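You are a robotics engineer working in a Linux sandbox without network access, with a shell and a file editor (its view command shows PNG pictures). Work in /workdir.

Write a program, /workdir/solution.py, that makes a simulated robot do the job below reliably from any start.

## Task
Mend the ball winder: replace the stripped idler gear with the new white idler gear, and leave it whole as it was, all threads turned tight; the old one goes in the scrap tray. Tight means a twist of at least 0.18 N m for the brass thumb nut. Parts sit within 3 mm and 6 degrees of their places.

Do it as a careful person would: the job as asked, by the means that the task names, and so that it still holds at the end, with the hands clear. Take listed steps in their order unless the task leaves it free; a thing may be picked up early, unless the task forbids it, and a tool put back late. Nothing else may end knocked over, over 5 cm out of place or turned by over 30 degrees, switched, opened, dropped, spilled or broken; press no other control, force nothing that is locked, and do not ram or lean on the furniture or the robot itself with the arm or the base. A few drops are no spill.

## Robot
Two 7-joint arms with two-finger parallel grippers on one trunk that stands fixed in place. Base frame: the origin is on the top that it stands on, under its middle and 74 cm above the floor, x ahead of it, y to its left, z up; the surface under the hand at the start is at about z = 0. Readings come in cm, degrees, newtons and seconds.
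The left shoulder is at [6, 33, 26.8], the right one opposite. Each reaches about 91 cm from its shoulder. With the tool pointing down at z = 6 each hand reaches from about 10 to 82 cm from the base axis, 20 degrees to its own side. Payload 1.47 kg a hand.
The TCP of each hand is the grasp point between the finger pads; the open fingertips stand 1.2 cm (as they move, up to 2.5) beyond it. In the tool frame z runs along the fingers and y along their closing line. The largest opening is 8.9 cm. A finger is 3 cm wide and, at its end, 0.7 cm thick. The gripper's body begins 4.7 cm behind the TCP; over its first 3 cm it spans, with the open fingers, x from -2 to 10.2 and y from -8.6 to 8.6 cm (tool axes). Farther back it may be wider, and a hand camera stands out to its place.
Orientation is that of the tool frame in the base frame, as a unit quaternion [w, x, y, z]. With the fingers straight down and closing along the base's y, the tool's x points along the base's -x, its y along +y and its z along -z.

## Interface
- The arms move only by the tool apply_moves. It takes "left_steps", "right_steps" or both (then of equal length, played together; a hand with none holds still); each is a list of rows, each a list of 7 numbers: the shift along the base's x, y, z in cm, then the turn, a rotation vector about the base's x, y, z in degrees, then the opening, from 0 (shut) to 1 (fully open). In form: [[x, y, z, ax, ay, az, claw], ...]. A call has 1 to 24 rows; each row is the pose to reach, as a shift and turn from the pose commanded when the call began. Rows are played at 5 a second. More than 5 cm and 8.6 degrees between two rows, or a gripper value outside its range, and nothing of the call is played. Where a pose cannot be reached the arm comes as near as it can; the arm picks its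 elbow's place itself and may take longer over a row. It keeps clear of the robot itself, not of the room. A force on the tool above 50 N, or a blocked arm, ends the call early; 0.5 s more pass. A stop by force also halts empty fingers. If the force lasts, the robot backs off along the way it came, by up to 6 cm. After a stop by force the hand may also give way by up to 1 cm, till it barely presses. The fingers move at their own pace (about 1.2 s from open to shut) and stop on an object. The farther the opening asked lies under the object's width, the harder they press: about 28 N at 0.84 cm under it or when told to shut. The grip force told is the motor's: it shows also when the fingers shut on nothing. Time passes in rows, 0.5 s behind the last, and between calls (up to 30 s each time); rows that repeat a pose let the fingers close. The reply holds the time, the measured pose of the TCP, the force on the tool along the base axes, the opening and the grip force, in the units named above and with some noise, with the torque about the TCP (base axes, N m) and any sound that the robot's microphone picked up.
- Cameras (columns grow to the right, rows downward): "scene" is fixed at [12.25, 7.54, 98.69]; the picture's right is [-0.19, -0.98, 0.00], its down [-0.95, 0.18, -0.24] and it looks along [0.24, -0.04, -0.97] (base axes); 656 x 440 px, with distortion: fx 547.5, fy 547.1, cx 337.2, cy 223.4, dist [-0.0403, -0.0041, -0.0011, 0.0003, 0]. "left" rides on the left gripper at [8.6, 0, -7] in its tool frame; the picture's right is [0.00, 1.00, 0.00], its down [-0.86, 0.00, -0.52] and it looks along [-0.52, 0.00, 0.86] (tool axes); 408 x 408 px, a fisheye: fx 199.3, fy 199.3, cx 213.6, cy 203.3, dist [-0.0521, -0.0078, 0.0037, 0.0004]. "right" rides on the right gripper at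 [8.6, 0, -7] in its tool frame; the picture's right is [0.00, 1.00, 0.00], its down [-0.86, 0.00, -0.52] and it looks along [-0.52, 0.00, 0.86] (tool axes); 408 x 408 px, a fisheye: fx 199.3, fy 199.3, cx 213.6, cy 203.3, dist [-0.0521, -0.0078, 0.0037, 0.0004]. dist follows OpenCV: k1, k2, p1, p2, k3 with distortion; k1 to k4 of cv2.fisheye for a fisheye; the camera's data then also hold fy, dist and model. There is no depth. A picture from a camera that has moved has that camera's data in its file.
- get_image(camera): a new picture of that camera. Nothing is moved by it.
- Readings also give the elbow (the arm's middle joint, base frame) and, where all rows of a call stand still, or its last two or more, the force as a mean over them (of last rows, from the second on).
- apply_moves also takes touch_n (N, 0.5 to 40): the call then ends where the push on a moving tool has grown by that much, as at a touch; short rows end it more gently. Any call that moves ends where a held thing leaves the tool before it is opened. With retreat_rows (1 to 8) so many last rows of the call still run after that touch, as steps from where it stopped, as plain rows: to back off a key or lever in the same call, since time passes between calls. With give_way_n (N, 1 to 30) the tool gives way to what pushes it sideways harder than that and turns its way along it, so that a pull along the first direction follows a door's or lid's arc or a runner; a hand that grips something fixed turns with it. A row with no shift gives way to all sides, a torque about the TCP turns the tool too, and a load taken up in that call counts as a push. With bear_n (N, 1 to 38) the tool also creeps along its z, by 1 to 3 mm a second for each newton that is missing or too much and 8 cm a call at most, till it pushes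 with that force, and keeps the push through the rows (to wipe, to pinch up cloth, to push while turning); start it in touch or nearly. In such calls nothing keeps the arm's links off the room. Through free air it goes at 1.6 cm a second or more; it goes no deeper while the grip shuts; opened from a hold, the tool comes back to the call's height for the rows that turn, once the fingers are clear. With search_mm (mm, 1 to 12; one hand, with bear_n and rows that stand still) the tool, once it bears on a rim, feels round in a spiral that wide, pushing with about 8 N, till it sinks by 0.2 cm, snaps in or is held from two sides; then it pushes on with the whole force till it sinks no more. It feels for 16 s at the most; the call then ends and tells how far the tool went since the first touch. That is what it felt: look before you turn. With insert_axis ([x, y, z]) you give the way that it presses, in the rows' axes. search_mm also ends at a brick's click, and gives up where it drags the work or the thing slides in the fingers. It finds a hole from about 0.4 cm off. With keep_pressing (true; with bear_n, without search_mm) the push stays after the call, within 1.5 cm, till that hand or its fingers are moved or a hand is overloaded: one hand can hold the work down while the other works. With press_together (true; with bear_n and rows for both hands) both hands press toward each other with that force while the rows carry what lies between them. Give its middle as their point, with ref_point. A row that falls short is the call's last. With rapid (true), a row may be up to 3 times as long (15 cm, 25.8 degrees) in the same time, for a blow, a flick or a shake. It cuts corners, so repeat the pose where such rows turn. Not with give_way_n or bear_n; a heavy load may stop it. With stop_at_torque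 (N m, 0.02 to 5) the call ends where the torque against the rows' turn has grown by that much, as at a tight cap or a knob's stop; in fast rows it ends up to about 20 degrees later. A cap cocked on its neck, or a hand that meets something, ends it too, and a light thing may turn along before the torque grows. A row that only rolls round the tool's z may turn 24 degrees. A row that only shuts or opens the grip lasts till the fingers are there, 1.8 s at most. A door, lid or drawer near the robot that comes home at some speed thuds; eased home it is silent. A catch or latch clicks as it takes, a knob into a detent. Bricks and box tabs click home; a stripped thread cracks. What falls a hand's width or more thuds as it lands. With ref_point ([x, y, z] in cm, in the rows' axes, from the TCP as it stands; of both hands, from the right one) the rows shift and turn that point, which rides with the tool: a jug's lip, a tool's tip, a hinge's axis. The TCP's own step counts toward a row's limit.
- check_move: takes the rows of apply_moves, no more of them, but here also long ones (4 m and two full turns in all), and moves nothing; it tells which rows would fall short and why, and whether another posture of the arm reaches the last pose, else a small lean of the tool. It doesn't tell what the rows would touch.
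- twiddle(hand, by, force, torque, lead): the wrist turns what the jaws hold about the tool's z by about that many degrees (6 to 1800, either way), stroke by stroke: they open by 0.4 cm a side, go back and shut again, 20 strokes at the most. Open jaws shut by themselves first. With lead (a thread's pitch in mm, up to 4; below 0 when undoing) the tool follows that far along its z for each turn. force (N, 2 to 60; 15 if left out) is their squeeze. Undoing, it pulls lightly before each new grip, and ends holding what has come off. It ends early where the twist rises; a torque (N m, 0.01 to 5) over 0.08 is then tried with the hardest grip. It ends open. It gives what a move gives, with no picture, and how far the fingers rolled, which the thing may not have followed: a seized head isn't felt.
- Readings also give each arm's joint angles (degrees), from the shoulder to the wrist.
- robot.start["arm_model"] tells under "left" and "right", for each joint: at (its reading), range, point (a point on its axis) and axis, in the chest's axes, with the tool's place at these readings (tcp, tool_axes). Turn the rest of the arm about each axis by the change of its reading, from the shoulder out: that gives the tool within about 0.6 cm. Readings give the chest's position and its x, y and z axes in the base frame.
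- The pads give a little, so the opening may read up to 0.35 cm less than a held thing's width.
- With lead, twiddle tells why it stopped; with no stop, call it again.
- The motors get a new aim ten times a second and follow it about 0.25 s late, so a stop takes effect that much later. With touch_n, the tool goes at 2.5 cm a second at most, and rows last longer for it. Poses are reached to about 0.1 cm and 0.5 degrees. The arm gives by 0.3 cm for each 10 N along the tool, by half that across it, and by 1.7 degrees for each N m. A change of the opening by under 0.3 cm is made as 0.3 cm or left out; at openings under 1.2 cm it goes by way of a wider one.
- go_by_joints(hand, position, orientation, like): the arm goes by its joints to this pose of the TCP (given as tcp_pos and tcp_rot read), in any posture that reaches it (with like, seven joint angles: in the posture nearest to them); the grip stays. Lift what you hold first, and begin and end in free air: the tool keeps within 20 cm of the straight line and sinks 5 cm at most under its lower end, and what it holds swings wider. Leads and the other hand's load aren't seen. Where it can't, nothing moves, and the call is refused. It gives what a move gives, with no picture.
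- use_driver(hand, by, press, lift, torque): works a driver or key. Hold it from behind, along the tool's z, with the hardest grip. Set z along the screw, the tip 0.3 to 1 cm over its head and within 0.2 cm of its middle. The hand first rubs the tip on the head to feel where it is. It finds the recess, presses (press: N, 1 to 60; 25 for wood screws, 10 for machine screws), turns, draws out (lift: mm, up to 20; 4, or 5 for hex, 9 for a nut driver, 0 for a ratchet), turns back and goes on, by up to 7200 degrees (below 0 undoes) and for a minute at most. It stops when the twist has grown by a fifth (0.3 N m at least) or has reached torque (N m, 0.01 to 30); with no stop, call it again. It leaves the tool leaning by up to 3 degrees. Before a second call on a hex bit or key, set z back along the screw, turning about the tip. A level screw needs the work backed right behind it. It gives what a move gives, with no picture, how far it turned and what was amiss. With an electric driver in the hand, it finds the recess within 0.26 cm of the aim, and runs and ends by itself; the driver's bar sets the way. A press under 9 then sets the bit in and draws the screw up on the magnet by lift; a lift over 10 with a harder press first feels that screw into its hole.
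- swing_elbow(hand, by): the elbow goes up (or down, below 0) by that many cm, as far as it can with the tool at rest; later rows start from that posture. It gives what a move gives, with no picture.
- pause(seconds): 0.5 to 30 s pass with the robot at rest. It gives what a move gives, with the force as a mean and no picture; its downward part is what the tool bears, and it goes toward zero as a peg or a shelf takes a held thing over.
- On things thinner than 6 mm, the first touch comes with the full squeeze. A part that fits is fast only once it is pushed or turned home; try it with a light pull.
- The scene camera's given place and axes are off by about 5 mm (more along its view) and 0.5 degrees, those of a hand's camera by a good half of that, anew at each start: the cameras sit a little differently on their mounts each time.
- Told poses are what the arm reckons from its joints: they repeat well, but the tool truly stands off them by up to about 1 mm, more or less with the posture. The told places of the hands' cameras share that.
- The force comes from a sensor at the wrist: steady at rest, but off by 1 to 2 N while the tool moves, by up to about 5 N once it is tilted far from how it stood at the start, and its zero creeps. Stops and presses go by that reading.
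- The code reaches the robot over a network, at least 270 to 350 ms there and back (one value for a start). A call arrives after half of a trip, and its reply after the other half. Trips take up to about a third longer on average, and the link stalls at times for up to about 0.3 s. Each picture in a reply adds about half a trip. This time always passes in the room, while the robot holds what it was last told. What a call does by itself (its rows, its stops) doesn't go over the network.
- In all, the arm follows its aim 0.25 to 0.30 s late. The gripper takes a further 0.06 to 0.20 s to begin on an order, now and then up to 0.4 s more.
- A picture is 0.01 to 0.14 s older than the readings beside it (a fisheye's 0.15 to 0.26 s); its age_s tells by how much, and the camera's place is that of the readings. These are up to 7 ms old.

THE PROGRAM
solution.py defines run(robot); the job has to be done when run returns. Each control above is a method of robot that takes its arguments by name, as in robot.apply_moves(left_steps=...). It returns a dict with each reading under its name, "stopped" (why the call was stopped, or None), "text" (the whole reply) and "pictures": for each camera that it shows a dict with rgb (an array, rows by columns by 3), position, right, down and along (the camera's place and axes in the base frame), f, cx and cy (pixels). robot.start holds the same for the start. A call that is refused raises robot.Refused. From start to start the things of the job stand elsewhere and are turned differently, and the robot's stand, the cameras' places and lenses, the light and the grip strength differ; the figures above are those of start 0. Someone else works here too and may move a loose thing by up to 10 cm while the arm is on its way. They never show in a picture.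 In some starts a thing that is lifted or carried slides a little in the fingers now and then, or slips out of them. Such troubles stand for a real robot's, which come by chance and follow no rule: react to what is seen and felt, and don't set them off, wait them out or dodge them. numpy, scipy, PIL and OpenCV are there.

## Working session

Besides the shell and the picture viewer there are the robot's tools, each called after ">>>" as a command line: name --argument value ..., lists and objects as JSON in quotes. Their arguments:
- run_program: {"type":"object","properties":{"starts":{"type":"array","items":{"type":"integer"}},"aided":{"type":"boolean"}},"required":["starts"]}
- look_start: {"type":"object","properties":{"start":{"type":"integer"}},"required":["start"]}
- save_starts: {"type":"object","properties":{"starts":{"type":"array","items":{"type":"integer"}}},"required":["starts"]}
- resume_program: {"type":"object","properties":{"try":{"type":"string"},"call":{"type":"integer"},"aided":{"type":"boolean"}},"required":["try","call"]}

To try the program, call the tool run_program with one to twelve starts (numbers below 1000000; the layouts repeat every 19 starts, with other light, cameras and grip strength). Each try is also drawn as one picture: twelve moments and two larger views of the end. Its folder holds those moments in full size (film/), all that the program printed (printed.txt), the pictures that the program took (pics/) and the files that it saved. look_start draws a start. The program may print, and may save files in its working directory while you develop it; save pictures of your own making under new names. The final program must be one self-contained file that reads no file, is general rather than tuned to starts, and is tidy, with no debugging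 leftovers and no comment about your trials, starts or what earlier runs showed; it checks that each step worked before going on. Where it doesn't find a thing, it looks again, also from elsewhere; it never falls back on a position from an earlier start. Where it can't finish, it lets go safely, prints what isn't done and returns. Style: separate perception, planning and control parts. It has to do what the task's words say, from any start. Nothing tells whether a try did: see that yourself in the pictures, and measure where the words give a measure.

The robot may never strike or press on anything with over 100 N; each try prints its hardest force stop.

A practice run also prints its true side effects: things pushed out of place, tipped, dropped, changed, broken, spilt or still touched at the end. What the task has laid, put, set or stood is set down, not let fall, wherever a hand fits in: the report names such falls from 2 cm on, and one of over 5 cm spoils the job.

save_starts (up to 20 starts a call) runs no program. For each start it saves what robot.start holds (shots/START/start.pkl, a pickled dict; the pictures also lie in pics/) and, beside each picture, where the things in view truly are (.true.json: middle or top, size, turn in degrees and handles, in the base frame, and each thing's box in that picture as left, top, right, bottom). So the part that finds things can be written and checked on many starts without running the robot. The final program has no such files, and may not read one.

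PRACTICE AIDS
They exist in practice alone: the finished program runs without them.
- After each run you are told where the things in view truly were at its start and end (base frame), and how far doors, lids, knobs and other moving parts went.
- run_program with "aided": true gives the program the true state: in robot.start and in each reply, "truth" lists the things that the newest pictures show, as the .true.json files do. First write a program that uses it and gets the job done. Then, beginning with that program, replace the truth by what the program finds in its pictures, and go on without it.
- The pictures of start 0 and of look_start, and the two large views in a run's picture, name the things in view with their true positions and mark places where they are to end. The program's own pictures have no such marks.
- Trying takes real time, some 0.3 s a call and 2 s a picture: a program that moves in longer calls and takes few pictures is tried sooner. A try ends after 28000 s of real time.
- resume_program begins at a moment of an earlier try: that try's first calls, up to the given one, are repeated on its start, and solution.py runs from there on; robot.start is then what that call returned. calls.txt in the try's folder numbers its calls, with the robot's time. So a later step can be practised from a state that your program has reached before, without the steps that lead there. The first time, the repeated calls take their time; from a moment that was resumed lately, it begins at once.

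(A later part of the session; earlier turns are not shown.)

```bash
cd /workdir; cat src/00_head.py src/10_shapes.py src/15_parts.py
```

```text
"""Mend the ball winder: strip it, swap the idler gear, and build it up again.

Lengths are in cm, angles in degrees, forces in N; places are in the base frame.
"""
import functools
import itertools
import math
from dataclasses import dataclass

import cv2
import numpy as np
from scipy.ndimage import gaussian_filter, map_coordinates, maximum_filter
from scipy.optimize import least_squares
from scipy.spatial.transform import Rotation


# ----------------------------------------------------------------------------
# Geometry
# ----------------------------------------------------------------------------

UP = np.array([0.0, 0.0, 1.0])


def rotation(vector):
    return Rotation.from_rotvec(np.asarray(vector, float), degrees=True).as_matrix()


def rotation_vector(matrix):
    return Rotation.from_matrix(matrix).as_rotvec(degrees=True)


def about_z(angle):
    return rotation([0, 0, angle])


def wrap(angle, period=360.0):
    return (angle + period / 2) % period - period / 2


def heading(vector):
    return math.degrees(math.atan2(vector[1], vector[0]))


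def norm(vector):
    return float(np.linalg.norm(vector))


def unit(vectors):
    return vectors / np.maximum(np.linalg.norm(vectors, axis=-1, keepdims=True), 1e-9)


def at_height(point, z):
    return np.array([point[0], point[1], z], float)


def shortest_turn(a, b):
    """The smallest rotation that takes the direction a to the direction b."""
    axis = np.cross(a, b)
    angle = math.degrees(math.atan2(norm(axis), float(np.dot(a, b))))
    return rotation(unit(axis) * angle)


def span(limit, step):
    count = round(limit / step)
    return np.arange(-count, count + 1) * step


def outwards(limit, step):
    """The values of a span, the smallest first."""
    return sorted(span(limit, step), key=abs)


def downward(facing, lean=0.0):
    """The tool pointing down with its camera side towards a heading; lean swings the fingertips that way."""
    return about_z(facing) @ np.diag([1.0, -1.0, -1.0]) @ rotation([0, lean, 0])


class Pose:
    """A rigid placement: position p and rotation matrix R."""

    def __init__(self, p=(0, 0, 0), R=None):
        self.p = np.array(p, float)
        self.R = np.eye(3) if R is None else np.array(R, float)

    def __matmul__(self, other):
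        return Pose(self.p + self.R @ other.p, self.R @ other.R)

    def __call__(self, points):
        return np.asarray(points, float) @ self.R.T + self.p

    def inverse(self):
        return Pose(-self.R.T @ self.p, self.R.T)

    def shifted(self, shift):
        return Pose(self.p + shift, self.R)

    def raised(self, height):
        return self.shifted(height * UP)

    def level_with(self, z):
        return Pose(at_height(self.p, z), self.R)

    def nudged(self, step):
        """Shifted by step[:3] and turned about its own origin by step[3:]."""
        return Pose(self.p + step[:3], rotation(step[3:]) @ self.R)

    def upright(self, turn=0.0):
        """Stood level at the same place, and turned about the vertical."""
        return Pose(self.p, about_z(turn) @ shortest_turn(self.R[:, 2], UP) @ self.R)

    @property
    def yaw(self):
        return heading(self.R[:, 0])

    @property
    def tilt(self):
        return math.degrees(math.acos(np.clip(self.R[2, 2], -1, 1)))

    @property
    def facing(self):
        """Of a tool: the heading of its camera side."""
        return heading(self.R[:, 1]) + 90


# ----------------------------------------------------------------------------
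# Shapes of the parts
# ----------------------------------------------------------------------------

@dataclass(frozen=True)
class Round:
    """An upright cylinder or cone stump; rims names the ends (0 and 1) that show an edge."""
    z0: float
    z1: float
    r0: float
    r1: float = 0.0
    x: float = 0.0
    y: float = 0.0
    bore: float = 0.0
    rims: tuple = (0, 1)
    colour: str = ""
    opaque: bool = True

    def radius(self, z):
        return self.r0 + ((self.r1 or self.r0) - self.r0) * (z - self.z0) / (self.z1 - self.z0)

    def holds(self, points, margin):
        z = points[..., 2]
        off = np.hypot(points[..., 0] - self.x, points[..., 1] - self.y)
        return (z > self.z0 - margin) & (z < self.z1 + margin) & (off < self.radius(z) + margin)

    def box(self):
        r = max(self.r0, self.r1)
        return np.array([[self.x - r, self.y - r, self.z0], [self.x + r, self.y + r, self.z1]])

    @functools.cache
    def corners(self):
        return np.concatenate([circle(self.x, self.y, z, self.radius(z), 0.6)[0] for z in (self.z0, self.z1)])

    def edges(self, eye, spacing):
        """Points and tangents of the rims and of the outline seen from eye."""
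        ends = [(self.z0, self.z1)[end] for end in self.rims]
        parts = [circle(self.x, self.y, z, self.radius(z), spacing) for z in ends]
        if self.bore:
            end = self.z1 if eye[2] > self.z0 else self.z0
            parts.append(circle(self.x, self.y, end, self.bore, spacing / 2))
        offset = eye[:2] - (self.x, self.y)
        reach = self.radius(eye[2]) / max(norm(offset), 1e-6)
        if abs(reach) < 1:
            for side in (-1, 1):
                angle = math.atan2(offset[1], offset[0]) + side * math.acos(reach)
                ends = [(self.x + self.radius(z) * math.cos(angle),
                         self.y + self.radius(z) * math.sin(angle), z) for z in (self.z0, self.z1)]
                parts.append(line(*ends, spacing))
        return parts


@dataclass(frozen=True)
class Block:
    """A box along its own axes; holes are (x, y, radius) through it."""
    x0: float
    x1: float
    y0: float
    y1: float
    z0: float
    z1: float
    holes: tuple = ()
    colour: str = ""
    opaque: bool = True

    def holds(self, points, margin):
        low, high = self.box()
        return np.all((points > low - margin) & (points < high + margin), axis=-1)

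    def box(self):
        return np.array([[self.x0, self.y0, self.z0], [self.x1, self.y1, self.z1]])

    @functools.cache
    def corners(self):
        low, high = self.box()
        return np.array(list(itertools.product(np.linspace(low[0], high[0], 7), *self.box().T[1:])))

    def edges(self, eye, spacing):
        corners = [(self.x0, self.y0), (self.x1, self.y0), (self.x1, self.y1), (self.x0, self.y1)]
        parts = []
        for a, b in zip(corners, corners[1:] + corners[:1]):
            parts += [line((*a, z), (*b, z), 2 * spacing) for z in (self.z0, self.z1)]
        top = self.z1 if eye[2] > self.z0 else self.z0
        return parts + [circle(x, y, top, r, spacing / 2) for x, y, r in self.holes]


def circle(x, y, z, radius, spacing):
    count = max(10, round(2 * math.pi * radius / spacing))
    angles = np.arange(count) * 2 * math.pi / count
    cos, sin, zero = np.cos(angles), np.sin(angles), np.zeros(count)
    return np.c_[x + radius * cos, y + radius * sin, z + zero], np.c_[-sin, cos, zero]


def line(a, b, spacing):
    a, b = np.array(a, float), np.array(b, float)
    count = max(1, round(norm(b - a) / spacing))
    along = (np.arange(count)[:, None] + 0.5) / count
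    return a + along * (b - a), np.tile(unit(b - a), (count, 1))


@functools.lru_cache(maxsize=256)
def fill(solid, spacing):
    """Points all through a solid."""
    axes = [np.linspace(low, high, 2 + int((high - low) / spacing)) for low, high in solid.box().T]
    points = np.stack(np.meshgrid(*axes), axis=-1).reshape(-1, 3)
    return points[solid.holds(points, 0.12)]


@dataclass(frozen=True, eq=False)
class Body:
    """Solids at a pose."""
    solids: tuple
    pose: Pose

    def holds(self, points, margin):
        local = self.pose.inverse()(points)
        return np.any([solid.holds(local, margin) for solid in self.solids], axis=0)

    def edges(self, eye, spacing):
        local = self.pose.inverse()(eye)
        parts = [part for solid in self.solids for part in solid.edges(local, spacing)]
        points, tangents = (np.concatenate(column) for column in zip(*parts))
        return self.pose(points), tangents @ self.pose.R.T

    def cloud(self, spacing=0.4):
        return self.pose(np.concatenate([fill(solid, spacing) for solid in self.solids]))

    def at(self, pose):
        return Body(self.solids, pose)


BOARD_TOP = 0.9
FULL_OPENING = 8.87

# Each shape has its origin in the middle of its foot. The base's x runs towards the crank.
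STUD_X, SPINDLE_X, PIN_X = 10.2, 4.2, -1.0
BASE = (
    Block(-11.9, 11.9, -4.73, 4.73, 0.35, 1.58, colour="blue"),
    Round(1.74, 2.63, 3.44, x=SPINDLE_X), Round(1.74, 2.63, 1.47, x=-SPINDLE_X),
    Round(1.58, 3.64, 0.26, x=PIN_X),
    *(solid for side in (-1, 1) for solid in (
        Round(1.58, 3.92, 1.0, x=side * STUD_X, colour="blue"), Round(3.92, 5.72, 0.23, x=side * STUD_X),
        Round(2.63, 4.72, 0.89, x=side * SPINDLE_X), Round(4.72, 6.04, 0.35, x=side * SPINDLE_X))),
)
BOARD = (Block(-45, 45, -18, 18, -0.2, 0, opaque=False),)
TRAY = (Block(-6, 6, -4.5, 4.5, 1.8, 1.97, colour="grey", opaque=False),)
NUT = (Round(0, 0.47, 0.78, bore=0.35, colour="brass"), Round(0.47, 1.55, 1.27, bore=0.35, colour="brass"))
COVER = (Block(-11.8, 11.8, -2.7, 2.7, 1.0, 1.55, colour="glass", opaque=False,
               holes=((-STUD_X, 0, 0.37), (-SPINDLE_X, 0, 1.0), (SPINDLE_X, 0, 1.0), (STUD_X, 0, 0.37))),)
CRANK = (Round(0, 2.32, 1.58, colour="red"), Block(-4.37, -1.4, -0.7, 0.7, 1.82, 2.32, colour="red"),
         Round(2.32, 3.8, 0.45, 0.85, x=-3.68, rims=(0,)), Round(3.8, 4.85, 0.85, 0.5, x=-3.68, rims=(1,)))
CONE = (Round(0, 1.85, 1.04), Round(1.85, 2.0, 2.92, colour="cream"),
        Round(2.0, 8.4, 1.88, 1.57, rims=(0,), colour="cream"), Round(8.4, 8.7, 1.57, 1.31, rims=(1,)))


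def gear_solids(colour):
    return Round(0, 0.95, 1.8, bore=0.39, colour=colour), Round(0.95, 2.05, 0.89, bore=0.39, colour=colour)


def fingertip(opening):
    """How far the fingertips stand beyond the TCP."""
    return float(np.interp(opening, [2.6, 3.5, 4.5, 5.5, 7.0, FULL_OPENING], [2.5, 2.45, 2.38, 2.2, 1.87, 1.2]))


def hand_solids(opening):
    """The fingers and the palm in the tool frame."""
    tip, inner = fingertip(opening), opening / 2
    solids = [Block(-2.3, 2.3, -6, 6, -12, -4.7)]
    for thickness, z0, z1 in ((0.8, -1.8, 0), (1.6, -3.6, -1.5), (3.0, -6, -3.4), (5.0, -8, -5.6)):
        for side in (-1, 1):
            y0, y1 = sorted((side * inner, side * (inner + thickness)))
            solids.append(Block(-1.5, 1.5, y0, y1, tip + z0, tip + z1))
    return tuple(solids)


@dataclass(eq=False)
class Thing:
    """Something on the board. It looks the same after a turn by period, which is 0 if it is round."""
    name: str
    solids: tuple
    period: float
    pose: Pose = None
    lost: bool = False

    @property
    def body(self):
        return Body(self.solids, self.pose)

    @property
    def shape(self):
        return Body(self.solids, Pose())

    @property
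    def colour(self):
        return next(solid.colour for solid in self.solids if solid.colour)

    @property
    def yaw_spread(self):
        return 30 / np.abs(self.shape.cloud()[:, 0]).max() if self.period else 0.0


@dataclass(eq=False)
class Part(Thing):
    """A part of the winder that the hand moves."""
    seat: Pose = None     # its place in the frame of the base
    hold: float = 0.0     # height of the TCP over its foot in the plain grip from above
    width: float = 0.0    # what the jaws close on
    waist: float = 0.0    # height over its foot at which a slanted grip takes it
    steady: float = 4.0   # the tilt from which it falls back onto its foot
    perch: float = 0.0    # how far over its seat it rests before it is pushed or turned home
    entry: float = 1.8    # how far over its seat it is clear of the pins
    seated: bool = True

    @property
    def gap(self):
        """The opening with which the fingers come and go."""
        return self.width + 1.6


def winder_parts():
    """The cone, the crank, both nuts, the cover, the stripped gear and the white one."""
    gear = dict(period=0, seat=Pose([PIN_X, 0, 1.7]), hold=2.65, width=3.45, waist=0.5, steady=45, entry=2.5)
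    nut = dict(solids=NUT, period=0, hold=2.75, width=2.5, waist=1.0, steady=20, perch=0.54)
    return [
        Part("cone", CONE, 0, seat=Pose([-SPINDLE_X, 0, 4.8]), hold=7.3, width=3.45, waist=5.4, perch=0.12),
        Part("crank", CRANK, 360, seat=Pose([SPINDLE_X, 0, 4.8]), hold=2.9, width=3.2, waist=1.3, perch=0.12),
        Part("nut by the crank", seat=Pose([STUD_X, 0, 4.5]), **nut),
        Part("nut by the cone", seat=Pose([-STUD_X, 0, 4.5]), **nut),
        Part("cover", COVER, 180, seat=Pose([0, 0, 2.9]), hold=2.45, width=5.4, waist=1.0, steady=40, entry=2.7),
        Part("stripped gear", gear_solids("brass"), **gear),
        Part("white gear", gear_solids("white"), seated=False, **gear),
    ]
```

```bash
cd /workdir; cat src/20_view.py src/25_fit.py src/30_find.py src/32_fallen.py
```

```text
# ----------------------------------------------------------------------------
# Perception: pictures and edge fitting
# ----------------------------------------------------------------------------

EDGE_STRENGTH = 10.0
MOUNT_SPREAD = np.array([0.3, 0.3, 0.4, 0.4, 0.4, 0.4])


class View:
    """One picture of a hand camera, with the hand that hides part of it."""

    def __init__(self, picture, hand, mount):
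        self.told = Pose(picture["position"], np.c_[picture["right"], picture["down"], picture["along"]])
        self.mount = mount
        self.hand = hand
        self.focal = np.array([picture["f"], picture["fy"]])
        self.centre = np.array([picture["cx"], picture["cy"]])
        self.distortion = np.array(picture["dist"], float)
        self.image = cv2.GaussianBlur(picture["rgb"].astype(np.float32), (0, 0), 0.7)
        self.board_colour = np.array([105.0, 85.0, 60.0])
        light = cv2.GaussianBlur(self.image.mean(axis=2), (0, 0), 8)
        self.relief = self.image * (130 / (30 + light))[..., None]
        down, across = np.gradient(self.relief, axis=(0, 1))
        self.structure = np.stack([across * across, 2 * across * down, down * down], axis=-1).sum(axis=2)

    @property
    def camera(self):
        return self.told @ self.mount

    def project(self, points, camera=None):
        local = (camera or self.camera).inverse()(points)
        off = np.maximum(np.hypot(local[..., 0], local[..., 1]), 1e-9)
        angle = np.arctan2(off, local[..., 2])
        bent = angle * (1 + sum(k * angle ** (2 * i + 2) for i, k in enumerate(self.distortion)))
        bent = np.where(angle < 1.3, bent, angle)
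        return self.centre + self.focal * local[..., :2] * (bent / off)[..., None]

    def frames(self, pixels):
        """Which pixels lie well inside the round picture."""
        size = np.array(self.image.shape[1::-1])
        return ((np.linalg.norm(pixels - self.centre, axis=-1) < 0.475 * size[0])
                & np.all((pixels > 5) & (pixels < size - 6), axis=-1))

    def sees(self, points, bodies):
        """Which points lie in the picture with none of the bodies, nor the hand, in front."""
        seen = self.frames(self.project(points))
        eye = self.camera.p
        for body in [*bodies, self.hand]:
            local, local_eye = body.pose.inverse()(points), body.pose.inverse()(eye)
            margin = 0.08 if body is self.hand else -0.02
            for solid in body.solids:
                if solid.opaque:
                    seen[seen] = ~hides(solid, local[seen], local_eye, margin)
        return seen

    def mask(self, bodies, margin=2):
        """A picture that is 1 where the bodies stand."""
        mask = np.zeros(self.image.shape[:2], np.float32)
        for body in bodies:
            for solid in body.solids:
                pixels = np.clip(self.project(body.pose(solid.corners())), -999, 999)
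                cv2.fillConvexPoly(mask, cv2.convexHull(np.round(pixels).astype(np.int32)), 1)
        return cv2.dilate(mask, np.ones((2 * margin + 1,) * 2)) if margin else mask

    def outline(self, bodies, others, spacing=0.25):
        """The edge points of the bodies that are in sight, and their tangents."""
        parts = [body.edges(self.camera.p, spacing) for body in bodies]
        points, tangents = (np.concatenate(column) for column in zip(*parts))
        seen = self.sees(points, [*bodies, *others])
        return points[seen], tangents[seen]

    def normals(self, points, tangents):
        along = unit(self.project(points + 0.02 * tangents) - self.project(points))
        return np.stack([-along[..., 1], along[..., 0]], axis=-1)

    def edge_response(self, pixels, normals):
        """From 0 to 1: how clearly the picture changes across each normal."""
        x, y = normals.T
        energy = np.sum(sample(self.structure, pixels) * np.c_[x * x, x * y, y * y], axis=-1)
        strength = np.sqrt(np.maximum(energy, 0))
        return strength / (strength + EDGE_STRENGTH)

    def find_edges(self, pixels, normals, reach):
        """The offset and the strength of the likeliest edge along each normal."""
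        offsets = np.arange(-reach - 1, reach + 1.01, 0.5)
        along = normals[:, None, ::-1] * (1, -1)
        spots = pixels[:, None] + offsets[:, None] * normals[:, None]
        profile = sum(sample(self.relief, spots + k * along) for k in (-1, 0, 1)) / 3
        slope = np.linalg.norm(profile[:, 2:] - profile[:, :-2], axis=-1)
        offsets = offsets[1:-1]
        left, middle, right = slope[:, :-2], slope[:, 1:-1], slope[:, 2:]
        peaks = middle * (middle >= left) * (middle > right)
        best = np.argmax(peaks * np.exp(-(offsets[1:-1] / reach) ** 2), axis=1)
        left, middle, right, peak = (a[np.arange(len(best)), best] for a in (left, middle, right, peaks))
        fine = 0.25 * (left - right) / np.minimum(left - 2 * middle + right, -1e-6)
        return offsets[1:-1][best] + np.clip(fine, -0.25, 0.25), peak


def sample(image, pixels):
    flat = pixels.reshape(-1, 2)
    planes = image.reshape(*image.shape[:2], -1)
    values = [map_coordinates(planes[..., k], flat.T[::-1], order=1, mode="nearest") for k in range(planes.shape[2])]
    return np.stack(values, axis=-1).reshape(pixels.shape[:-1] + image.shape[2:])


def hides(solid, points, eye, margin):
    """Whether the solid stands between each point and the eye."""
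    low, high = solid.box()
    ray = eye - points
    ray = np.where(np.abs(ray) < 1e-9, 1e-9, ray)
    a, b = (low - margin - points) / ray, (high + margin - points) / ray
    enter = np.maximum(np.minimum(a, b).max(axis=1), 0.004)
    leave = np.minimum(np.maximum(a, b).min(axis=1), 1)
    hidden = enter < leave
    steps = enter[hidden, None] + (leave - enter)[hidden, None] * np.linspace(0.02, 0.98, 16)
    hidden[hidden] = solid.holds(points[hidden, None] + steps[..., None] * ray[hidden, None], margin).any(axis=1)
    return hidden


def fit_edges(bodies, views, others, spread, axes=None, mount_spread=None, reaches=(3, 2, 1.5, 1.5)):
    """Moves the bodies as one so that their edges fall on those of the pictures.

    spread tells how far the first body may be off: three shifts and three turns, in the
    given axes. With mount_spread the place of the camera on its mount is fitted too.
    Returns the pose of the first body.
    """
    axes = np.eye(3) if axes is None else axes
    start, first_mount = bodies[0].pose, views[0].mount
    spread = np.r_[spread, np.zeros(6) if mount_spread is None else mount_spread]
    free = np.flatnonzero(spread)

    def unpack(state):
        return start.nudged(np.r_[axes @ state[:3], axes @ state[3:6]]), first_mount @ Pose().nudged(state[6:])

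    state = np.zeros(12)
    for reach in reaches:
        pose = unpack(state)[0]
        moved = moved_together(bodies, pose)
        rows, misses, weights = [], [], []
        for view in views:
            points, tangents = view.outline(moved, others)
            pixels, normals = view.project(points), view.normals(points, tangents)
            offsets, strengths = view.find_edges(pixels, normals, reach)
            columns = []
            for index in free:
                varied, varied_mount = unpack(state + 1e-3 * np.eye(12)[index])
                shifted = view.project((varied @ pose.inverse())(points), view.told @ varied_mount)
                columns.append(np.sum((shifted - pixels) * normals, axis=1) / 1e-3)
            rows.append(np.stack(columns, axis=1))
            misses.append(offsets)
            weights.append(strengths ** 2 / (strengths ** 2 + EDGE_STRENGTH ** 2))
        state[free] += robust_step(np.concatenate(rows), np.concatenate(misses), np.concatenate(weights),
                                   state[free], spread[free], reach / 3)
        for view in views:
            view.mount = unpack(state)[1]
    return unpack(state)[0]


def robust_step(rows, misses, weights, state, spread, scale):
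    """A least-squares step that plays down stray edges and keeps near the prior."""
    step = np.zeros(len(state))
    for width in scale * np.array([4, 2, 1, 1, 1]):
        trust = weights / (1 + ((misses - rows @ step) / width) ** 2) ** 2
        step = np.linalg.solve((rows.T * trust) @ rows + np.diag(spread ** -2.0),
                               rows.T @ (trust * misses) - state / spread ** 2)
    return step


def align(bodies, views, others, steps, axes=None, doubt=0.001):
    """Tries the steps (shifts and turns in the given axes) and returns the pose whose edges suit best.

    doubt is the share of its score that a pose loses for each cm, or each 10 degrees, of its step.
    """
    axes = np.eye(3) if axes is None else axes
    start = bodies[0].pose
    steps = np.array(list(itertools.product(*steps)), float)
    shifts = steps[:, :3] @ axes.T
    turns = rotation(steps[:, 3:] @ axes.T)
    score = np.zeros(len(steps))
    for view in views:
        points, tangents = view.outline(bodies, others)
        every = 1 + len(points) // 250
        points, tangents = points[::every], tangents[::every]
        moved = start.p + shifts[:, None] + (points - start.p) @ turns.transpose(0, 2, 1)
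        score += view.edge_response(view.project(moved), view.normals(points, tangents)).sum(axis=1)
    best = np.argmax(score * (1 - doubt * np.linalg.norm(steps * (1, 1, 1, 0.1, 0.1, 0.1), axis=1)))
    return Pose(start.p + shifts[best], turns[best] @ start.R)


def moved_together(bodies, pose):
    motion = pose @ bodies[0].pose.inverse()
    return [bodies[0].at(pose), *(body.at(motion @ body.pose) for body in bodies[1:])]


def edge_match(bodies, views, others):
    """The share of the edges in sight that the pictures show, and how many are in sight."""
    hits = []
    for view in views:
        points, tangents = view.outline(bodies, others)
        offsets, strengths = view.find_edges(view.project(points), view.normals(points, tangents), 2.5)
        hits.extend(ramp(np.abs(offsets), 1.5, 0.8) * ramp(strengths, 3, 7))
    return (float(np.mean(hits)) if hits else 0.0), len(hits)


def calibrate(bodies, views, others):
    """Finds the camera's true place on its mount and the pose of the bodies from several sides."""
    points = bodies[0].pose.inverse()(np.concatenate([body.cloud()[::40] for body in bodies]))
    seen = []
    for view in views:
        pose = align(bodies, [view], others, [span(1.4, 0.2), span(1.4, 0.2), [0], [0], [0], span(4, 2)])
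        pose = align(moved_together(bodies, pose), [view], others,
                     [span(0.3, 0.1), span(0.3, 0.1), span(0.9, 0.3), [0], [0], span(1, 0.5)])
        pose = fit_edges(moved_together(bodies, pose), [view], others, [0.5, 0.5, 0.5, 0.7, 0.7, 1])
        seen.append(view.project(pose(points)))

    def unpack(state):
        return pose.nudged(np.r_[state[:2], BOARD_TOP - pose.p[2], 0, 0, 0]).upright(state[2]), Pose().nudged(state[3:])

    def misses(state):
        placed, mount = unpack(state)
        return np.concatenate([(view.project(placed(points), view.told @ mount) - pixels).ravel()
                               for view, pixels in zip(views, seen)] + [state[3:] / MOUNT_SPREAD])

    placed, mount = unpack(least_squares(misses, np.zeros(9)).x)
    for view in views:
        view.mount = mount
    return fit_edges(moved_together(bodies, placed), views, others, [0.3, 0.3, 0, 0, 0, 1], mount_spread=MOUNT_SPREAD)


# ----------------------------------------------------------------------------
# Perception: finding things by their colour
# ----------------------------------------------------------------------------

PALE = {"white", "cream", "glass", "grey"}


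def ramp(value, zero, one):
    return np.clip((value - zero) / (one - zero), 0, 1)


def likeness(view, points, colour):
    return shade(sample(view.image, view.project(points)), view.board_colour, colour)


def shade(rgb, board_colour, colour):
    """From 0 to 1: how well the pixels show the colour, judged against the brown board."""
    ratio = np.log(rgb + 8) - np.log(board_colour + 8)
    red, yellow, light = ratio[..., 0] - ratio[..., 1], ratio[..., 1] - ratio[..., 2], ratio.mean(axis=-1)
    if colour == "blue":
        return ramp(red, -0.18, -0.3) * ramp(yellow, -0.15, -0.3)
    if colour == "red":
        return ramp(red, 0.2, 0.4) * ramp(yellow, 0.6, 0.35)
    if colour == "brass":
        return ramp(yellow + 0.6 * light, 0.2, 0.45) * ramp(yellow, 0.15, 0.35) * ramp(red, 0.4, 0.25)
    return ramp(red, -0.03, -0.09) * ramp(red, -0.4, -0.28)


def coloured(body, colour):
    return Body(tuple(solid for solid in body.solids if solid.colour == colour), body.pose)


def colour_match(bodies, views, others):
    """How well the coloured solids of the bodies show in their colours."""
    shares = []
    for body in bodies:
        hiding = [*others, *(other for other in bodies if other is not body)]
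        for colour in sorted({solid.colour for solid in body.solids} - {""}):
            points = coloured(body, colour).cloud()
            points = points[::1 + len(points) // 200]
            values = np.concatenate([likeness(view, points[view.sees(points, hiding)], colour) for view in views])
            if len(values):
                shares.append(values.mean())
    return float(np.mean(shares)) if shares else 0.0


def proposals(thing, pose, yaws, views, others, radius, allowed, cell=1 / 3, count=5):
    """Poses round the given one where a patch of the thing's colour and outline stands out."""
    body, colour = thing.shape.at(pose), thing.colour
    cloud = coloured(body, colour).cloud() - body.pose.p
    half = round((np.hypot(*cloud[:, :2].T).max() + 1.5) / cell)
    ticks = span(round(radius / cell) + half, 1) * cell
    x, y = np.meshgrid(ticks, ticks, indexing="ij")
    level = np.percentile(cloud[:, 2], 25 if np.ptp(cloud[:, 2]) > 6 else 60)
    points = body.pose.p + np.c_[x.ravel(), y.ravel(), np.full(x.size, level)]
    total, weight = np.full(x.size, 0.0015), np.full(x.size, 0.01)
    for view in views:
        seen = view.sees(points, others)
        total[seen] += likeness(view, points[seen], colour)
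        weight += seen
    top_view = (total / weight).reshape(x.shape).astype(np.float32)
    responses = np.stack([cv2.filter2D(top_view, -1, footprint(cloud @ about_z(yaw).T, half, cell)) for yaw in yaws])
    responses[:, np.hypot(x, y) > radius] = -1
    responses[:, ~allowed(points).reshape(x.shape)] = -1
    found = []
    while len(found) < count and responses.max() > 0.12:
        turn, i, j = np.unravel_index(np.argmax(responses), responses.shape)
        found.append(Pose(body.pose.p + (ticks[i], ticks[j], 0), about_z(yaws[turn]) @ body.pose.R))
        alike = np.abs(wrap(np.array(yaws) - yaws[turn])) < 50
        responses[alike[:, None, None] & (np.hypot(x - ticks[i], y - ticks[j]) < 0.5 * half * cell)] = -1
    return found


def footprint(cloud, half, cell):
    """A filter that weighs the inside of an outline against a band round it."""
    inside = np.zeros((2 * half + 1, 2 * half + 1), np.uint8)
    inside[tuple(np.round(cloud[:, :2] / cell).astype(int).T + half)] = 1
    inside = cv2.morphologyEx(inside, cv2.MORPH_CLOSE, np.ones((3, 3), np.uint8))
    band = cv2.dilate(inside, np.ones((3, 3), np.uint8), iterations=3) - inside
    return (inside / inside.sum() - 0.7 * band / band.sum()).astype(np.float32)


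# ----------------------------------------------------------------------------
# Perception: things that have fallen and may lie any way up
# ----------------------------------------------------------------------------

class ColourVolume:
    """How much each spot round a centre shows a colour that no other thing accounts for."""

    def __init__(self, colour, views, others, centre, radius, cell):
        self.colour, self.cell = colour, cell
        self.corner = at_height(centre, 0) - (radius, radius, 0)
        shape = (round(2 * radius / cell), round(2 * radius / cell), round(11 / cell))
        points = self.corner + cell * np.indices(shape).reshape(3, -1).T
        alike = [Body((solid,), body.pose) for body in others for solid in body.solids
                 if solid.colour == colour or {solid.colour, colour} <= PALE]
        total, weight = np.zeros(len(points)), np.zeros(len(points))
        self.pictures = []
        for view in views:
            telling = 1 - view.mask([*alike, view.hand])
            shown = shade(view.image, view.board_colour, colour)
            self.pictures.append((view, (telling * (shown - 0.4)).astype(np.float32)))
            pixels = view.project(points)
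            seen = view.sees(points, others) * sample(telling, pixels)
            total += seen * sample(shown, pixels)
            weight += seen
        self.values = ((total + 0.1) / (weight + 0.5)).reshape(shape)

    def overlap(self, body):
        """How much more colour than lack of it lies within the body's outline."""
        return sum(float(np.vdot(view.mask([body], 0), picture)) for view, picture in self.pictures[-3:])

    def at(self, points):
        return map_coordinates(self.values, np.moveaxis(points - self.corner, -1, 0) / self.cell, order=1)

    def peaks(self, size):
        """The middles of the patches of about that size, with how clearly each stands out."""
        blur = size / 4 / self.cell
        response = gaussian_filter(self.values, blur) - 0.7 * gaussian_filter(self.values, (3 * blur, 3 * blur, blur))
        tops = np.argwhere((response == maximum_filter(response, round(6 * blur))) & (response > 0.18))
        return [(self.corner + self.cell * top, response[tuple(top)]) for top in tops]


def attitudes(thing):
    """Rotations spread over the ways in which the thing may have come to lie."""
    if thing.solids is COVER:
        return [thing.pose.upright(turn).R @ rotation([0, pitch, 0]) @ rotation([roll, 0, 0])
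                for turn in span(40, 8) for pitch in span(10, 10) for roll in span(90, 30)]
    found = []
    for tilt in range(0, 181, 30):
        count = max(1, round(12 * math.sin(math.radians(tilt))))
        found += [about_z(360 * k / count) @ rotation([0, tilt, 0]) @ about_z(spin)
                  for k in range(count) for spin in range(0, thing.period or 1, 24)]
    return found


def drift_into(volume, body, centre, starts):
    """Lets the body wander from each attitude into the colour near a centre, once turning and once not."""
    random = np.random.default_rng(0)
    cloud = body.cloud()
    middle = cloud.mean(axis=0)
    cloud = cloud[random.permutation(len(cloud))[:120]] - middle
    lever = np.linalg.norm(cloud, axis=1).max()
    turns, agility = np.concatenate([starts, starts]), np.repeat([0, 15 / lever], len(starts))[:, None]
    places, scores = np.tile(centre, (len(turns), 1)), np.full(len(turns), -1.0)
    for step in np.geomspace(0.2 * lever, 0.02 * lever, 70):
        new_places = places + random.normal(0, step, places.shape)
        new_turns = rotation(random.normal(0, step, places.shape) * agility) @ turns
        new_scores = volume.at(new_places[:, None] + cloud @ new_turns.transpose(0, 2, 1)).mean(axis=1)
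        better = new_scores > scores
        places[better], turns[better], scores[better] = new_places[better], new_turns[better], new_scores[better]
    return [Pose(place - turn @ middle, turn) for place, turn in zip(places, turns)]


def likely_poses(thing, volume, centre, count=40):
    """The poses near a centre, each unlike the others, in which the thing's outline covers its colour best."""
    body = coloured(thing.shape, thing.colour)
    poses = drift_into(volume, body, centre, attitudes(thing))
    axes, alike = [0, 2] if thing.period else [2], 0.9 / np.ptp(body.cloud(), axis=0).max()
    chosen = []
    for pose in sorted(poses, key=lambda pose: -volume.overlap(body.at(pose))):
        if len(chosen) < count and all(np.abs(pose.R - other.R)[:, axes].max() > alike for other in chosen):
            chosen.append(pose)
    return chosen


def fit_fallen(part, poses, views, others, floor):
    """Fits the part's edges from each of the poses and gives the pose that the pictures bear out best."""
    def refined(pose, reaches):
        spread = [0.5, 0.5, 0.5, 15, 15, 15 if part.period else 0]
        return fit_edges([part.shape.at(pose)], views, others, spread, pose.R, reaches=reaches)

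    def worth(pose):
        body = part.shape.at(pose)
        share, count = edge_match([body], views, others)
        corners = pose(np.concatenate([solid.corners() for solid in part.solids]))
        sunk = np.max(floor(corners) - corners[:, 2])
        return (share - 0.4) * count * (0.3 + colour_match([body], views, others)) * ramp(sunk, 0.8, 0.2)

    best = sorted((refined(pose, (6, 4, 3)) for pose in poses), key=worth)[-6:]
    if not part.period:
        best += [pose @ Pose([0, 0, 2 * part.waist], rotation([180, 0, 0])) for pose in best[-2:]]
    return max((refined(refined(pose, (4, 3, 2)), (2, 2, 1.5)) for pose in best), key=worth)
```

```bash
cd /workdir; cat src/35_scene.py src/50_plan.py src/60_arm.py
```

```text
# ----------------------------------------------------------------------------
# Perception: what stands where
# ----------------------------------------------------------------------------

GOOD_EDGES = 0.6
SURE_EDGES = 0.8
GOOD_COLOUR = 0.35
WINDER_EDGES = 0.43


class Scene:
    """The things of the job and where the pictures put them."""

    def __init__(self):
        self.board = Thing("board", BOARD, 180)
        self.base = Thing("winder", BASE, 360)
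        self.tray = Thing("scrap tray", TRAY, 180)
        self.parts = winder_parts()
        self.cone, self.crank, *self.nuts, self.cover, self.old_gear, self.new_gear = self.parts

    def things(self, *without):
        return [thing for thing in (self.base, self.tray, *self.parts)
                if thing.pose is not None and not thing.lost and thing not in without]

    def bodies(self, *without):
        return [thing.body for thing in self.things(*without)]

    def winder(self):
        return [self.base, *(part for part in self.parts if part.seated)]

    def seat_of(self, part):
        return self.base.pose @ part.seat

    def put_winder(self, pose):
        self.base.pose = pose
        for part in self.winder()[1:]:
            part.pose = self.seat_of(part)

    def on_board(self, points, margin=0.0):
        if self.board.pose is None:
            return np.ones(points.shape[:-1], bool)
        local = np.abs(self.board.pose.inverse()(points)[..., :2])
        return np.all(local < BOARD[0].box()[1, :2] - margin, axis=-1)

    def floor(self, points, margin=0.5):
        """The height of the board or of the table under the points."""
        return np.where(self.on_board(points, margin), BOARD_TOP, 0.0)

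    def in_tray(self, part):
        return bool(np.all(np.abs(self.tray.pose.inverse()(part.pose.p)[:2]) < (4.4, 2.9)))

    def judge_light(self, view):
        """Takes the colour of the lit, bare board as the measure for all other colours."""
        if self.board.pose is None:
            return
        x, y = np.meshgrid(span(42, 1.5), span(15, 1.5))
        points = self.board.pose(np.c_[x.ravel(), y.ravel(), np.zeros(x.size)])
        colours = sample(view.image, view.project(points[view.sees(points, self.bodies())]))
        if len(colours) > 40:
            order = np.argsort(colours.sum(axis=1))
            view.board_colour = np.median(colours[order[len(order) * 4 // 10:len(order) * 8 // 10]], axis=0)

    # The winder and the board

    def rough_winder(self, pose):
        """The winder at a pose, without the crank's arm, which may point anywhere."""
        return [Body(BASE, pose), *(Body(part.solids[:1] if part is self.crank else part.solids, pose @ part.seat)
                                    for part in self.winder()[1:])]

    def find_winder(self, views):
        """Finds the winder roughly: anywhere at first, and later near where it stood."""
        if self.board.pose is None:
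            start, yaws, radius = Pose([35, 0, BOARD_TOP]), span(180, 6), 65
        else:
            start, yaws, radius = self.base.pose, span(42, 3), 18

        def score(pose):
            bodies = [body for body in self.rough_winder(pose) if body.solids not in (COVER, self.old_gear.solids)]
            return colour_match(bodies, views, [])

        best = max(proposals(self.base, start, yaws, views, [], radius, self.on_board, 0.6), key=score, default=None)
        if best is None or score(best) < 0.48:
            return False
        self.put_winder(best)
        return True

    def survey(self, views):
        """Measures the winder, and the camera's place on its mount, in views from several sides."""
        others = self.bodies(*self.winder())
        pose = calibrate(self.rough_winder(self.base.pose), views, others)
        if edge_match(self.rough_winder(pose), views, others)[0] < 0.5:
            return False
        self.put_winder(pose)
        return True

    def measure_board(self, views):
        self.board.pose = align([Body(BOARD, self.base.pose)], views, self.bodies(),
                                [span(12, 0.4), span(9, 0.3), [0], [0], [0], [0]])

    def measure_crank(self, views):
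        """Notes which way the crank points."""
        crank, others = self.crank, self.bodies(self.crank)
        pose = max((crank.pose.upright(turn) for turn in range(0, 360, 6)),
                   key=lambda turned: colour_match([Body(CRANK[1:2], turned)], views, others))
        pose = align([Body(CRANK, pose)], views, others, [[0]] * 5 + [span(12, 1.5)])
        pose = fit_edges([Body(CRANK, pose)], views, others, [0.05, 0.05, 0, 0, 0, 3])
        crank.seat = crank.seat.upright(pose.yaw - crank.pose.yaw)
        self.put_winder(self.base.pose)

    def follow_winder(self, view, *without):
        """Measures the winder anew, as it creeps a little under the work."""
        bodies = [thing.body for thing in self.winder() if thing not in without]
        others = self.bodies(*(thing for thing in self.winder() if thing not in without))
        for limit in (0.3, 1.5):
            pose = align(bodies, [view], others, [span(limit, limit / 6)] * 2 + [[0]] * 3 + [span(4 * limit, limit)])
            pose = fit_edges(moved_together(bodies, pose), [view], others, [0.3, 0.3, 0, 0, 0, 1])
            if edge_match(moved_together(bodies, pose), [view], others)[0] > WINDER_EDGES:
                self.put_winder(pose)
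                return True
        return False

    def sits_home(self, part, view):
        """Whether the picture shows the part on its seat and down at its height."""
        body, others = part.body, self.bodies(part)
        pose = align([body], [view], others, [[0], [0], np.arange(-0.3, 2.5, 0.1), [0], [0], [0]], doubt=0.1)
        pose = fit_edges([body.at(pose)], [view], others, [0.02, 0.02, 0.4, 0, 0, part.yaw_spread])
        return abs(pose.p[2] - part.pose.p[2]) < 0.3 and edge_match([body.at(pose)], [view], others)[0] > WINDER_EDGES

    # Loose things that stand upright

    def rating(self, body, views, others, enough=GOOD_EDGES):
        """How well the pictures show the body; 0 if it is not there."""
        edges, count = edge_match([body], views, others)
        colour = colour_match([body], views, others)
        there = (count > 15 and edges > enough and colour > GOOD_COLOUR) or (count > 45 and edges > SURE_EDGES)
        return edges * min(1.0, 0.5 + colour) if there else 0.0

    def settle(self, thing, pose, view, enough=GOOD_EDGES):
        """Fits the standing thing near a pose. Gives the pose and its rating."""
        body, others, turn = thing.shape.at(pose), self.bodies(thing), thing.yaw_spread
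        turns = span(1.5 * turn, turn / 4) if turn else [0]
        pose = align([body], [view], others, [span(0.8, 0.1)] * 2 + [[0]] * 3 + [turns], doubt=0.03)
        pose = fit_edges([body.at(pose)], [view], others, [0.3, 0.3, 0, 0, 0, turn])
        return pose, self.rating(body.at(pose), [view], others, enough)

    def confirm(self, thing, view):
        pose, rating = self.settle(thing, thing.pose, view)
        if rating:
            thing.pose = pose
        return bool(rating)

    def search(self, thing, view, centre, radius, enough=GOOD_EDGES):
        """Looks for the thing standing on the board within a radius."""
        start = Pose(at_height(centre, BOARD_TOP), about_z(thing.pose.yaw if thing.pose else 0))
        yaws = span(thing.period / 2, 1.5 * thing.yaw_spread) if thing.period else [0]
        found = [self.settle(thing, pose, view, enough)
                 for pose in proposals(thing, start, yaws, [view], self.bodies(thing), radius, self.on_board)]
        pose, rating = max(found, key=lambda candidate: candidate[1], default=(None, 0))
        if rating:
            thing.pose, thing.lost = pose, False
        return bool(rating)

    def track(self, thing, view):
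        """Measures a thing where it stood, or nearby, as someone may have moved it."""
        return self.confirm(thing, view) or self.search(thing, view, thing.pose.p, 13)

    def track_all(self, view, *without):
        for thing in self.things(*without, *self.winder()):
            near = norm(thing.pose.p - view.camera.p) < 30
            if near and view.sees(thing.body.cloud(), self.bodies(thing)).mean() > 0.7:
                if not self.settle(thing, thing.pose, view, 0.5)[1]:
                    self.search(thing, view, thing.pose.p, 12)

    def pose_in_hand(self, part, view):
        """The pose of a held part, which may have slid or turned between the fingers."""
        body, axes, turn = part.body, view.hand.pose.R, part.yaw_spread
        turns = span(turn, turn / 4) if turn else [0]
        pose = align([body], [view], [], [[0], [0], span(1.2, 0.1), [0], span(6, 3), turns], axes, doubt=0.1)
        pose = fit_edges([body.at(pose)], [view], [], [0.04, 0.04, 0.4, 0, 2, turn], axes)
        if part is not self.cover and Pose(R=part.pose.R.T @ pose.R).tilt < 4:
            pose = fit_edges([body.at(Pose(pose.p, part.pose.R))], [view], [], [0.02, 0.02, 0.4, 0, 0, turn], axes)
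        return pose

    # Parts that have fallen

    def patches(self, part, views, centre):
        """Places round a centre that show the part's colour, the likeliest first."""
        volume = ColourVolume(part.colour, views, self.bodies(part), centre, 20, 0.6)
        peaks = [(point, strength - 0.012 * norm((point - part.pose.p)[:2]))
                 for point, strength in volume.peaks(min(part.width, 3.5))]
        return [point for point, _ in sorted(peaks, key=lambda peak: -peak[1])]

    def locate(self, part, patch, wide_views, near_views):
        """Fits the part, whichever way up it lies, to a patch of its colour."""
        others, radius = self.bodies(part), 20 if part is self.cover else 8
        volume = ColourVolume(part.colour, wide_views + near_views, others, patch, radius, radius / 32)
        pose = fit_fallen(part, likely_poses(part, volume, patch), near_views, others, self.floor)
        if not self.rating(part.shape.at(pose), near_views, others):
            return False
        if pose.tilt < 8 and abs(pose.p[2] - BOARD_TOP) < 0.3:
            pose = pose.upright().level_with(BOARD_TOP)
        part.pose, part.lost = pose, False
        return True


# ----------------------------------------------------------------------------
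# Planning
# ----------------------------------------------------------------------------

GRIPPER_BODY = Block(-2, 10.2, -8.6, 8.6, -9, -4.7)
REACH = (21.0, 66.0)
WRIST_ROOM = 155.0
BACKDROP_HEIGHT = 28.0


def hand_cloud(opening):
    return Body((*hand_solids(round(opening, 1))[1:], GRIPPER_BODY), Pose()).cloud(0.9)


class Terrain:
    """The height of the given points over each spot of the table, widened by a margin."""
    CELL = 0.5
    CORNER = np.array([-20.0, -110.0])
    SHAPE = (240, 440)

    def __init__(self, clouds, margin):
        heights = np.full(self.SHAPE, -99.0, np.float32)
        for cloud in clouds:
            np.maximum.at(heights, self.cells(cloud), cloud[:, 2])
        size = 2 * round(margin / self.CELL) + 1
        self.heights = cv2.dilate(heights, cv2.getStructuringElement(cv2.MORPH_ELLIPSE, (size, size)))

    def cells(self, points):
        index = np.round((points[:, :2] - self.CORNER) / self.CELL).astype(int)
        return tuple(np.clip(index, 0, np.array(self.SHAPE) - 1).T)

    def clearance(self, points):
        """How far the points stay above it."""
        return float(np.min(points[:, 2] - self.heights[self.cells(points)]))


def between(start, end, turn, share):
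    """A pose on the straight way from start to end, on which the tool turns so far about the vertical."""
    rest = rotation_vector(about_z(-turn) @ end.R @ start.R.T)
    return Pose(start.p + share * (end.p - start.p), about_z(share * turn) @ rotation(share * rest) @ start.R)


class Planner:
    """Chooses grips, parking places and heights for the hand at one shoulder."""

    def __init__(self, scene, shoulder):
        self.scene = scene
        self.shoulder = shoulder

    def bearing(self, point):
        return heading(point - self.shoulder)

    def reaches(self, tool):
        return (REACH[0] < norm((tool.p - self.shoulder)[:2]) < REACH[1]
                and abs(wrap(tool.yaw - self.bearing(tool.p))) < WRIST_ROOM)

    def backdrop(self):
        """A wall for the leaflet and whatever else stands behind the board."""
        board = self.scene.board.pose
        if board is None:
            return np.zeros((0, 3))
        far = np.sign(board.R[:, 1] @ board.p)
        x, y = np.meshgrid(span(45, 0.4), far * (BOARD[0].y1 + np.arange(1, 15, 0.4)))
        return board(np.c_[x.ravel(), y.ravel(), np.full(x.size, BACKDROP_HEIGHT)])

    def terrain(self, margin, *without, extra=()):
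        clouds = [body.cloud() for body in (*self.scene.bodies(*without), *extra)]
        return Terrain([*clouds, self.backdrop()], margin)

    def travel_height(self, start, end, turn, opening, held=None, grip=None):
        """The least height of the TCP at which hand and load pass over everything."""
        cloud = hand_cloud(opening)
        if held:
            cloud = np.r_[cloud, Body(held.solids, grip).cloud(0.8)]
        terrain = self.terrain(1.0, held)
        count = 2 + int(norm(end.p - start.p) + abs(turn) / 5)
        clouds = [between(start, end, turn, share).level_with(0)(cloud) for share in np.linspace(0, 1, count)]
        return 1.0 + max(max(-terrain.clearance(points), BOARD_TOP + 0.5 - points[:, 2].min()) for points in clouds)

    def grasp(self, part, pose=None):
        """The tool's pose to take a standing part: as along the winder as there is room for."""
        pose = pose or part.pose
        if part.seated and pose is part.pose:
            return self.handy([Pose(pose.p + part.hold * UP, downward(pose.yaw + turn)) for turn in (0, 180)])
        first = pose.yaw if part.period else self.scene.base.pose.yaw
        turns = (0, 180) if part.period else sorted(range(-180, 180, 15), key=abs)
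        tools = [Pose(pose.p + part.hold * UP, downward(first + turn)) for turn in turns]
        cloud = hand_cloud(part.gap)
        for margin in (1.0, 0.5, 0.0):
            terrain = self.terrain(margin, part)
            free = [tool for tool in tools if terrain.clearance(tool(cloud)) > 0.2]
            if free:
                return self.handy(free)
        return self.handy(tools)

    def handy(self, tools):
        """The first of the poses that the wrist can take."""
        return next((tool for tool in tools if abs(wrap(tool.yaw - self.bearing(tool.p))) < WRIST_ROOM), tools[0])

    def seating(self, part, grip):
        """The tool's pose that brings the held part to its seat."""
        seat = self.scene.seat_of(part)
        tools = [seat.upright(turn) @ grip.inverse() for turn in ((0,) if part.period == 360 else (0, 180))]
        return self.handy(sorted(tools, key=lambda tool: abs(wrap(tool.yaw - seat.yaw))))

    def scrapping(self, part, grip):
        """The tool's pose that stands the held part on the floor of the tray."""
        floor = self.scene.tray.pose.raised(0.4)
        tools = [Pose(floor.p, self.scene.base.pose.R).upright(turn) @ grip.inverse()
                 for turn in sorted(range(-180, 180, 30), key=abs)]
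        terrain, cloud = self.terrain(0.5, part), hand_cloud(part.gap)
        return self.handy([tool for tool in tools if terrain.clearance(tool(cloud)) > 0.2] or tools)

    def parking(self, part, grip, near):
        """The tool's pose that stands the held part on a free spot of the board."""
        scene, kept = self.scene, []
        if scene.cover.seated:
            spot = self.free_spot(scene.cover, Pose([0, 0, scene.cover.hold], downward(0)),
                                  scene.base.pose.p, [], part)
            kept = [(scene.cover, spot)] if spot else []
        spot = self.free_spot(part, grip, near, kept) or self.free_spot(part, grip, near, [])
        return spot and spot @ grip.inverse()

    def free_spot(self, part, grip, near, kept, *ignored):
        """The nearest pose on the board that leaves room for the hand, here and at the other parts."""
        scene = self.scene
        waiting = [(other, other.pose) for other in scene.parts if other.pose is not None and not other.seated
                   and other is not part and other not in ignored]
        visits = [*waiting, *kept, (scene.new_gear, scene.seat_of(scene.new_gear)),
                  (scene.cover, scene.seat_of(scene.cover)), (scene.old_gear, scene.tray.pose)]
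        hands = [Pose(pose.p + other.hold * UP, downward(pose.yaw if other.period else scene.base.pose.yaw))
                 (hand_cloud(other.gap)) * (1, 1, -1) for other, pose in visits]
        ceiling = Terrain(hands, 1.5)
        extra = [Body(other.solids, pose) for other, pose in kept]
        near_things, round_things = (self.terrain(margin, part, *ignored, extra=extra) for margin in (1.0, 2.5))
        own, hand = Body(part.solids, Pose()).cloud(0.8), hand_cloud(part.gap)
        x, y = np.meshgrid(span(26, 1), span(19, 1))
        spots = scene.base.pose(np.c_[x.ravel(), y.ravel(), np.zeros(x.size)])
        spots = spots[np.argsort(np.linalg.norm((spots - near)[:, :2], axis=1))]
        for turn in (0, 90, -90, 180):
            for point in spots:
                pose = Pose(point, scene.seat_of(part).R).upright(turn)
                tool, cloud = pose @ grip.inverse(), pose(own)
                if (self.reaches(tool) and scene.on_board(cloud, 1.5).all()
                        and round_things.clearance(cloud) > 50 and near_things.clearance(tool(hand)) > 0.5
                        and ceiling.clearance(cloud * (1, 1, -1)) > 0.5):
                    return pose
        return None


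# ----------------------------------------------------------------------------
# Control: one arm
# ----------------------------------------------------------------------------

ROWS_PER_CALL = 20
ROLL_PER_ROW = 23.9


class Setback(Exception):
    """A step did not work and may be tried again."""


class Arm:
    """Moves of one arm, by poses in the base frame."""

    def __init__(self, robot, side):
        self.robot, self.side = robot, side
        self.reply = robot.start
        self.claw = min(1.0, self.opening / FULL_OPENING)
        model = robot.start["arm_model"][side]
        self.shoulder = np.array(model["point"][0], float) + robot.start["chest position"]
        self.wrist_sense = np.sign(np.dot(model["axis"][6], np.array(model["tool_axes"])[2])) * -1

    def reading(self, name):
        return np.array(self.reply[f"{self.side}_{name}"], float)

    @property
    def pose(self):
        return Pose(self.reading("tcp_pos"), Rotation.from_quat(np.roll(self.reading("tcp_rot"), -1)).as_matrix())

    @property
    def opening(self):
        return float(self.reading("opening"))

    @property
    def wrist(self):
        """The last joint's angle, counted as the tool turns about the vertical."""
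        return self.wrist_sense * self.reading("joint angles")[6]

    def heard(self, sound):
        return any(line.startswith("heard") and sound in line for line in self.reply["text"].splitlines())

    def view(self, mount, picture=None):
        picture = picture or self.robot.get_image(camera=self.side)["pictures"][self.side]
        return View(picture, Body(hand_solids(round(self.opening, 1)), self.pose), mount)

    def play(self, steps, **options):
        """Plays rows of a shift and a turn. Tells whether they ran to their end."""
        rows = [[*map(float, step), self.claw] for step in steps]
        self.reply = self.robot.apply_moves(**{f"{self.side}_steps": rows}, **options)
        if "out of reach" in self.reply["text"]:
            raise Setback("the hand cannot reach its aim")
        return not self.reply["stopped"]

    def turn_to(self, target):
        """The turn about the vertical that brings the tool to the target and keeps the wrist in range."""
        swing = wrap(heading(target.p - self.shoulder) - heading(self.pose.p - self.shoulder))
        turn = wrap(heading(target.R[:, 1]) - heading(self.pose.R[:, 1]))
        return min((turn - 360, turn, turn + 360), key=lambda way: abs(self.wrist + way - swing))

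    def move(self, target, pace=4.0, turn=None, **options):
        """Goes straight to the target at pace cm a row. Tells whether it got there."""
        start = self.pose
        turn = wrap(heading(target.R[:, 1]) - heading(start.R[:, 1])) if turn is None else turn
        tilt = norm(rotation_vector(about_z(-turn) @ target.R @ start.R.T))
        count = max(1, math.ceil(max(norm(target.p - start.p) / pace, math.hypot(turn, tilt) / 8)))
        poses = [between(start, target, turn, i / count) for i in range(count + 1)]
        for first in range(0, count, ROWS_PER_CALL):
            origin = poses[first]
            steps = [np.r_[pose.p - origin.p, rotation_vector(pose.R @ origin.R.T)]
                     for pose in poses[first + 1:first + 1 + ROWS_PER_CALL]]
            if not self.play(steps, **options):
                return False
        return True

    def screw(self, angle, rise=0.0, per_row=ROLL_PER_ROW, **options):
        """Turns the tool about its own axis, counter-clockwise from above, while it rises."""
        count = max(1, math.ceil(abs(angle) / per_row))
        axis = -self.pose.R[:, 2]
        return self.play([np.r_[axis * rise, axis * angle] * (i + 1) / count for i in range(count)], **options)

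    def stay(self, rows, **options):
        return self.play([np.zeros(6)] * rows, **options)

    def set_opening(self, opening):
        self.claw = min(1.0, opening / FULL_OPENING)
        self.stay(2)

    def twiddle(self, **options):
        self.reply = self.robot.twiddle(hand=self.side, **options)
        self.claw = min(1.0, self.opening / FULL_OPENING)
```

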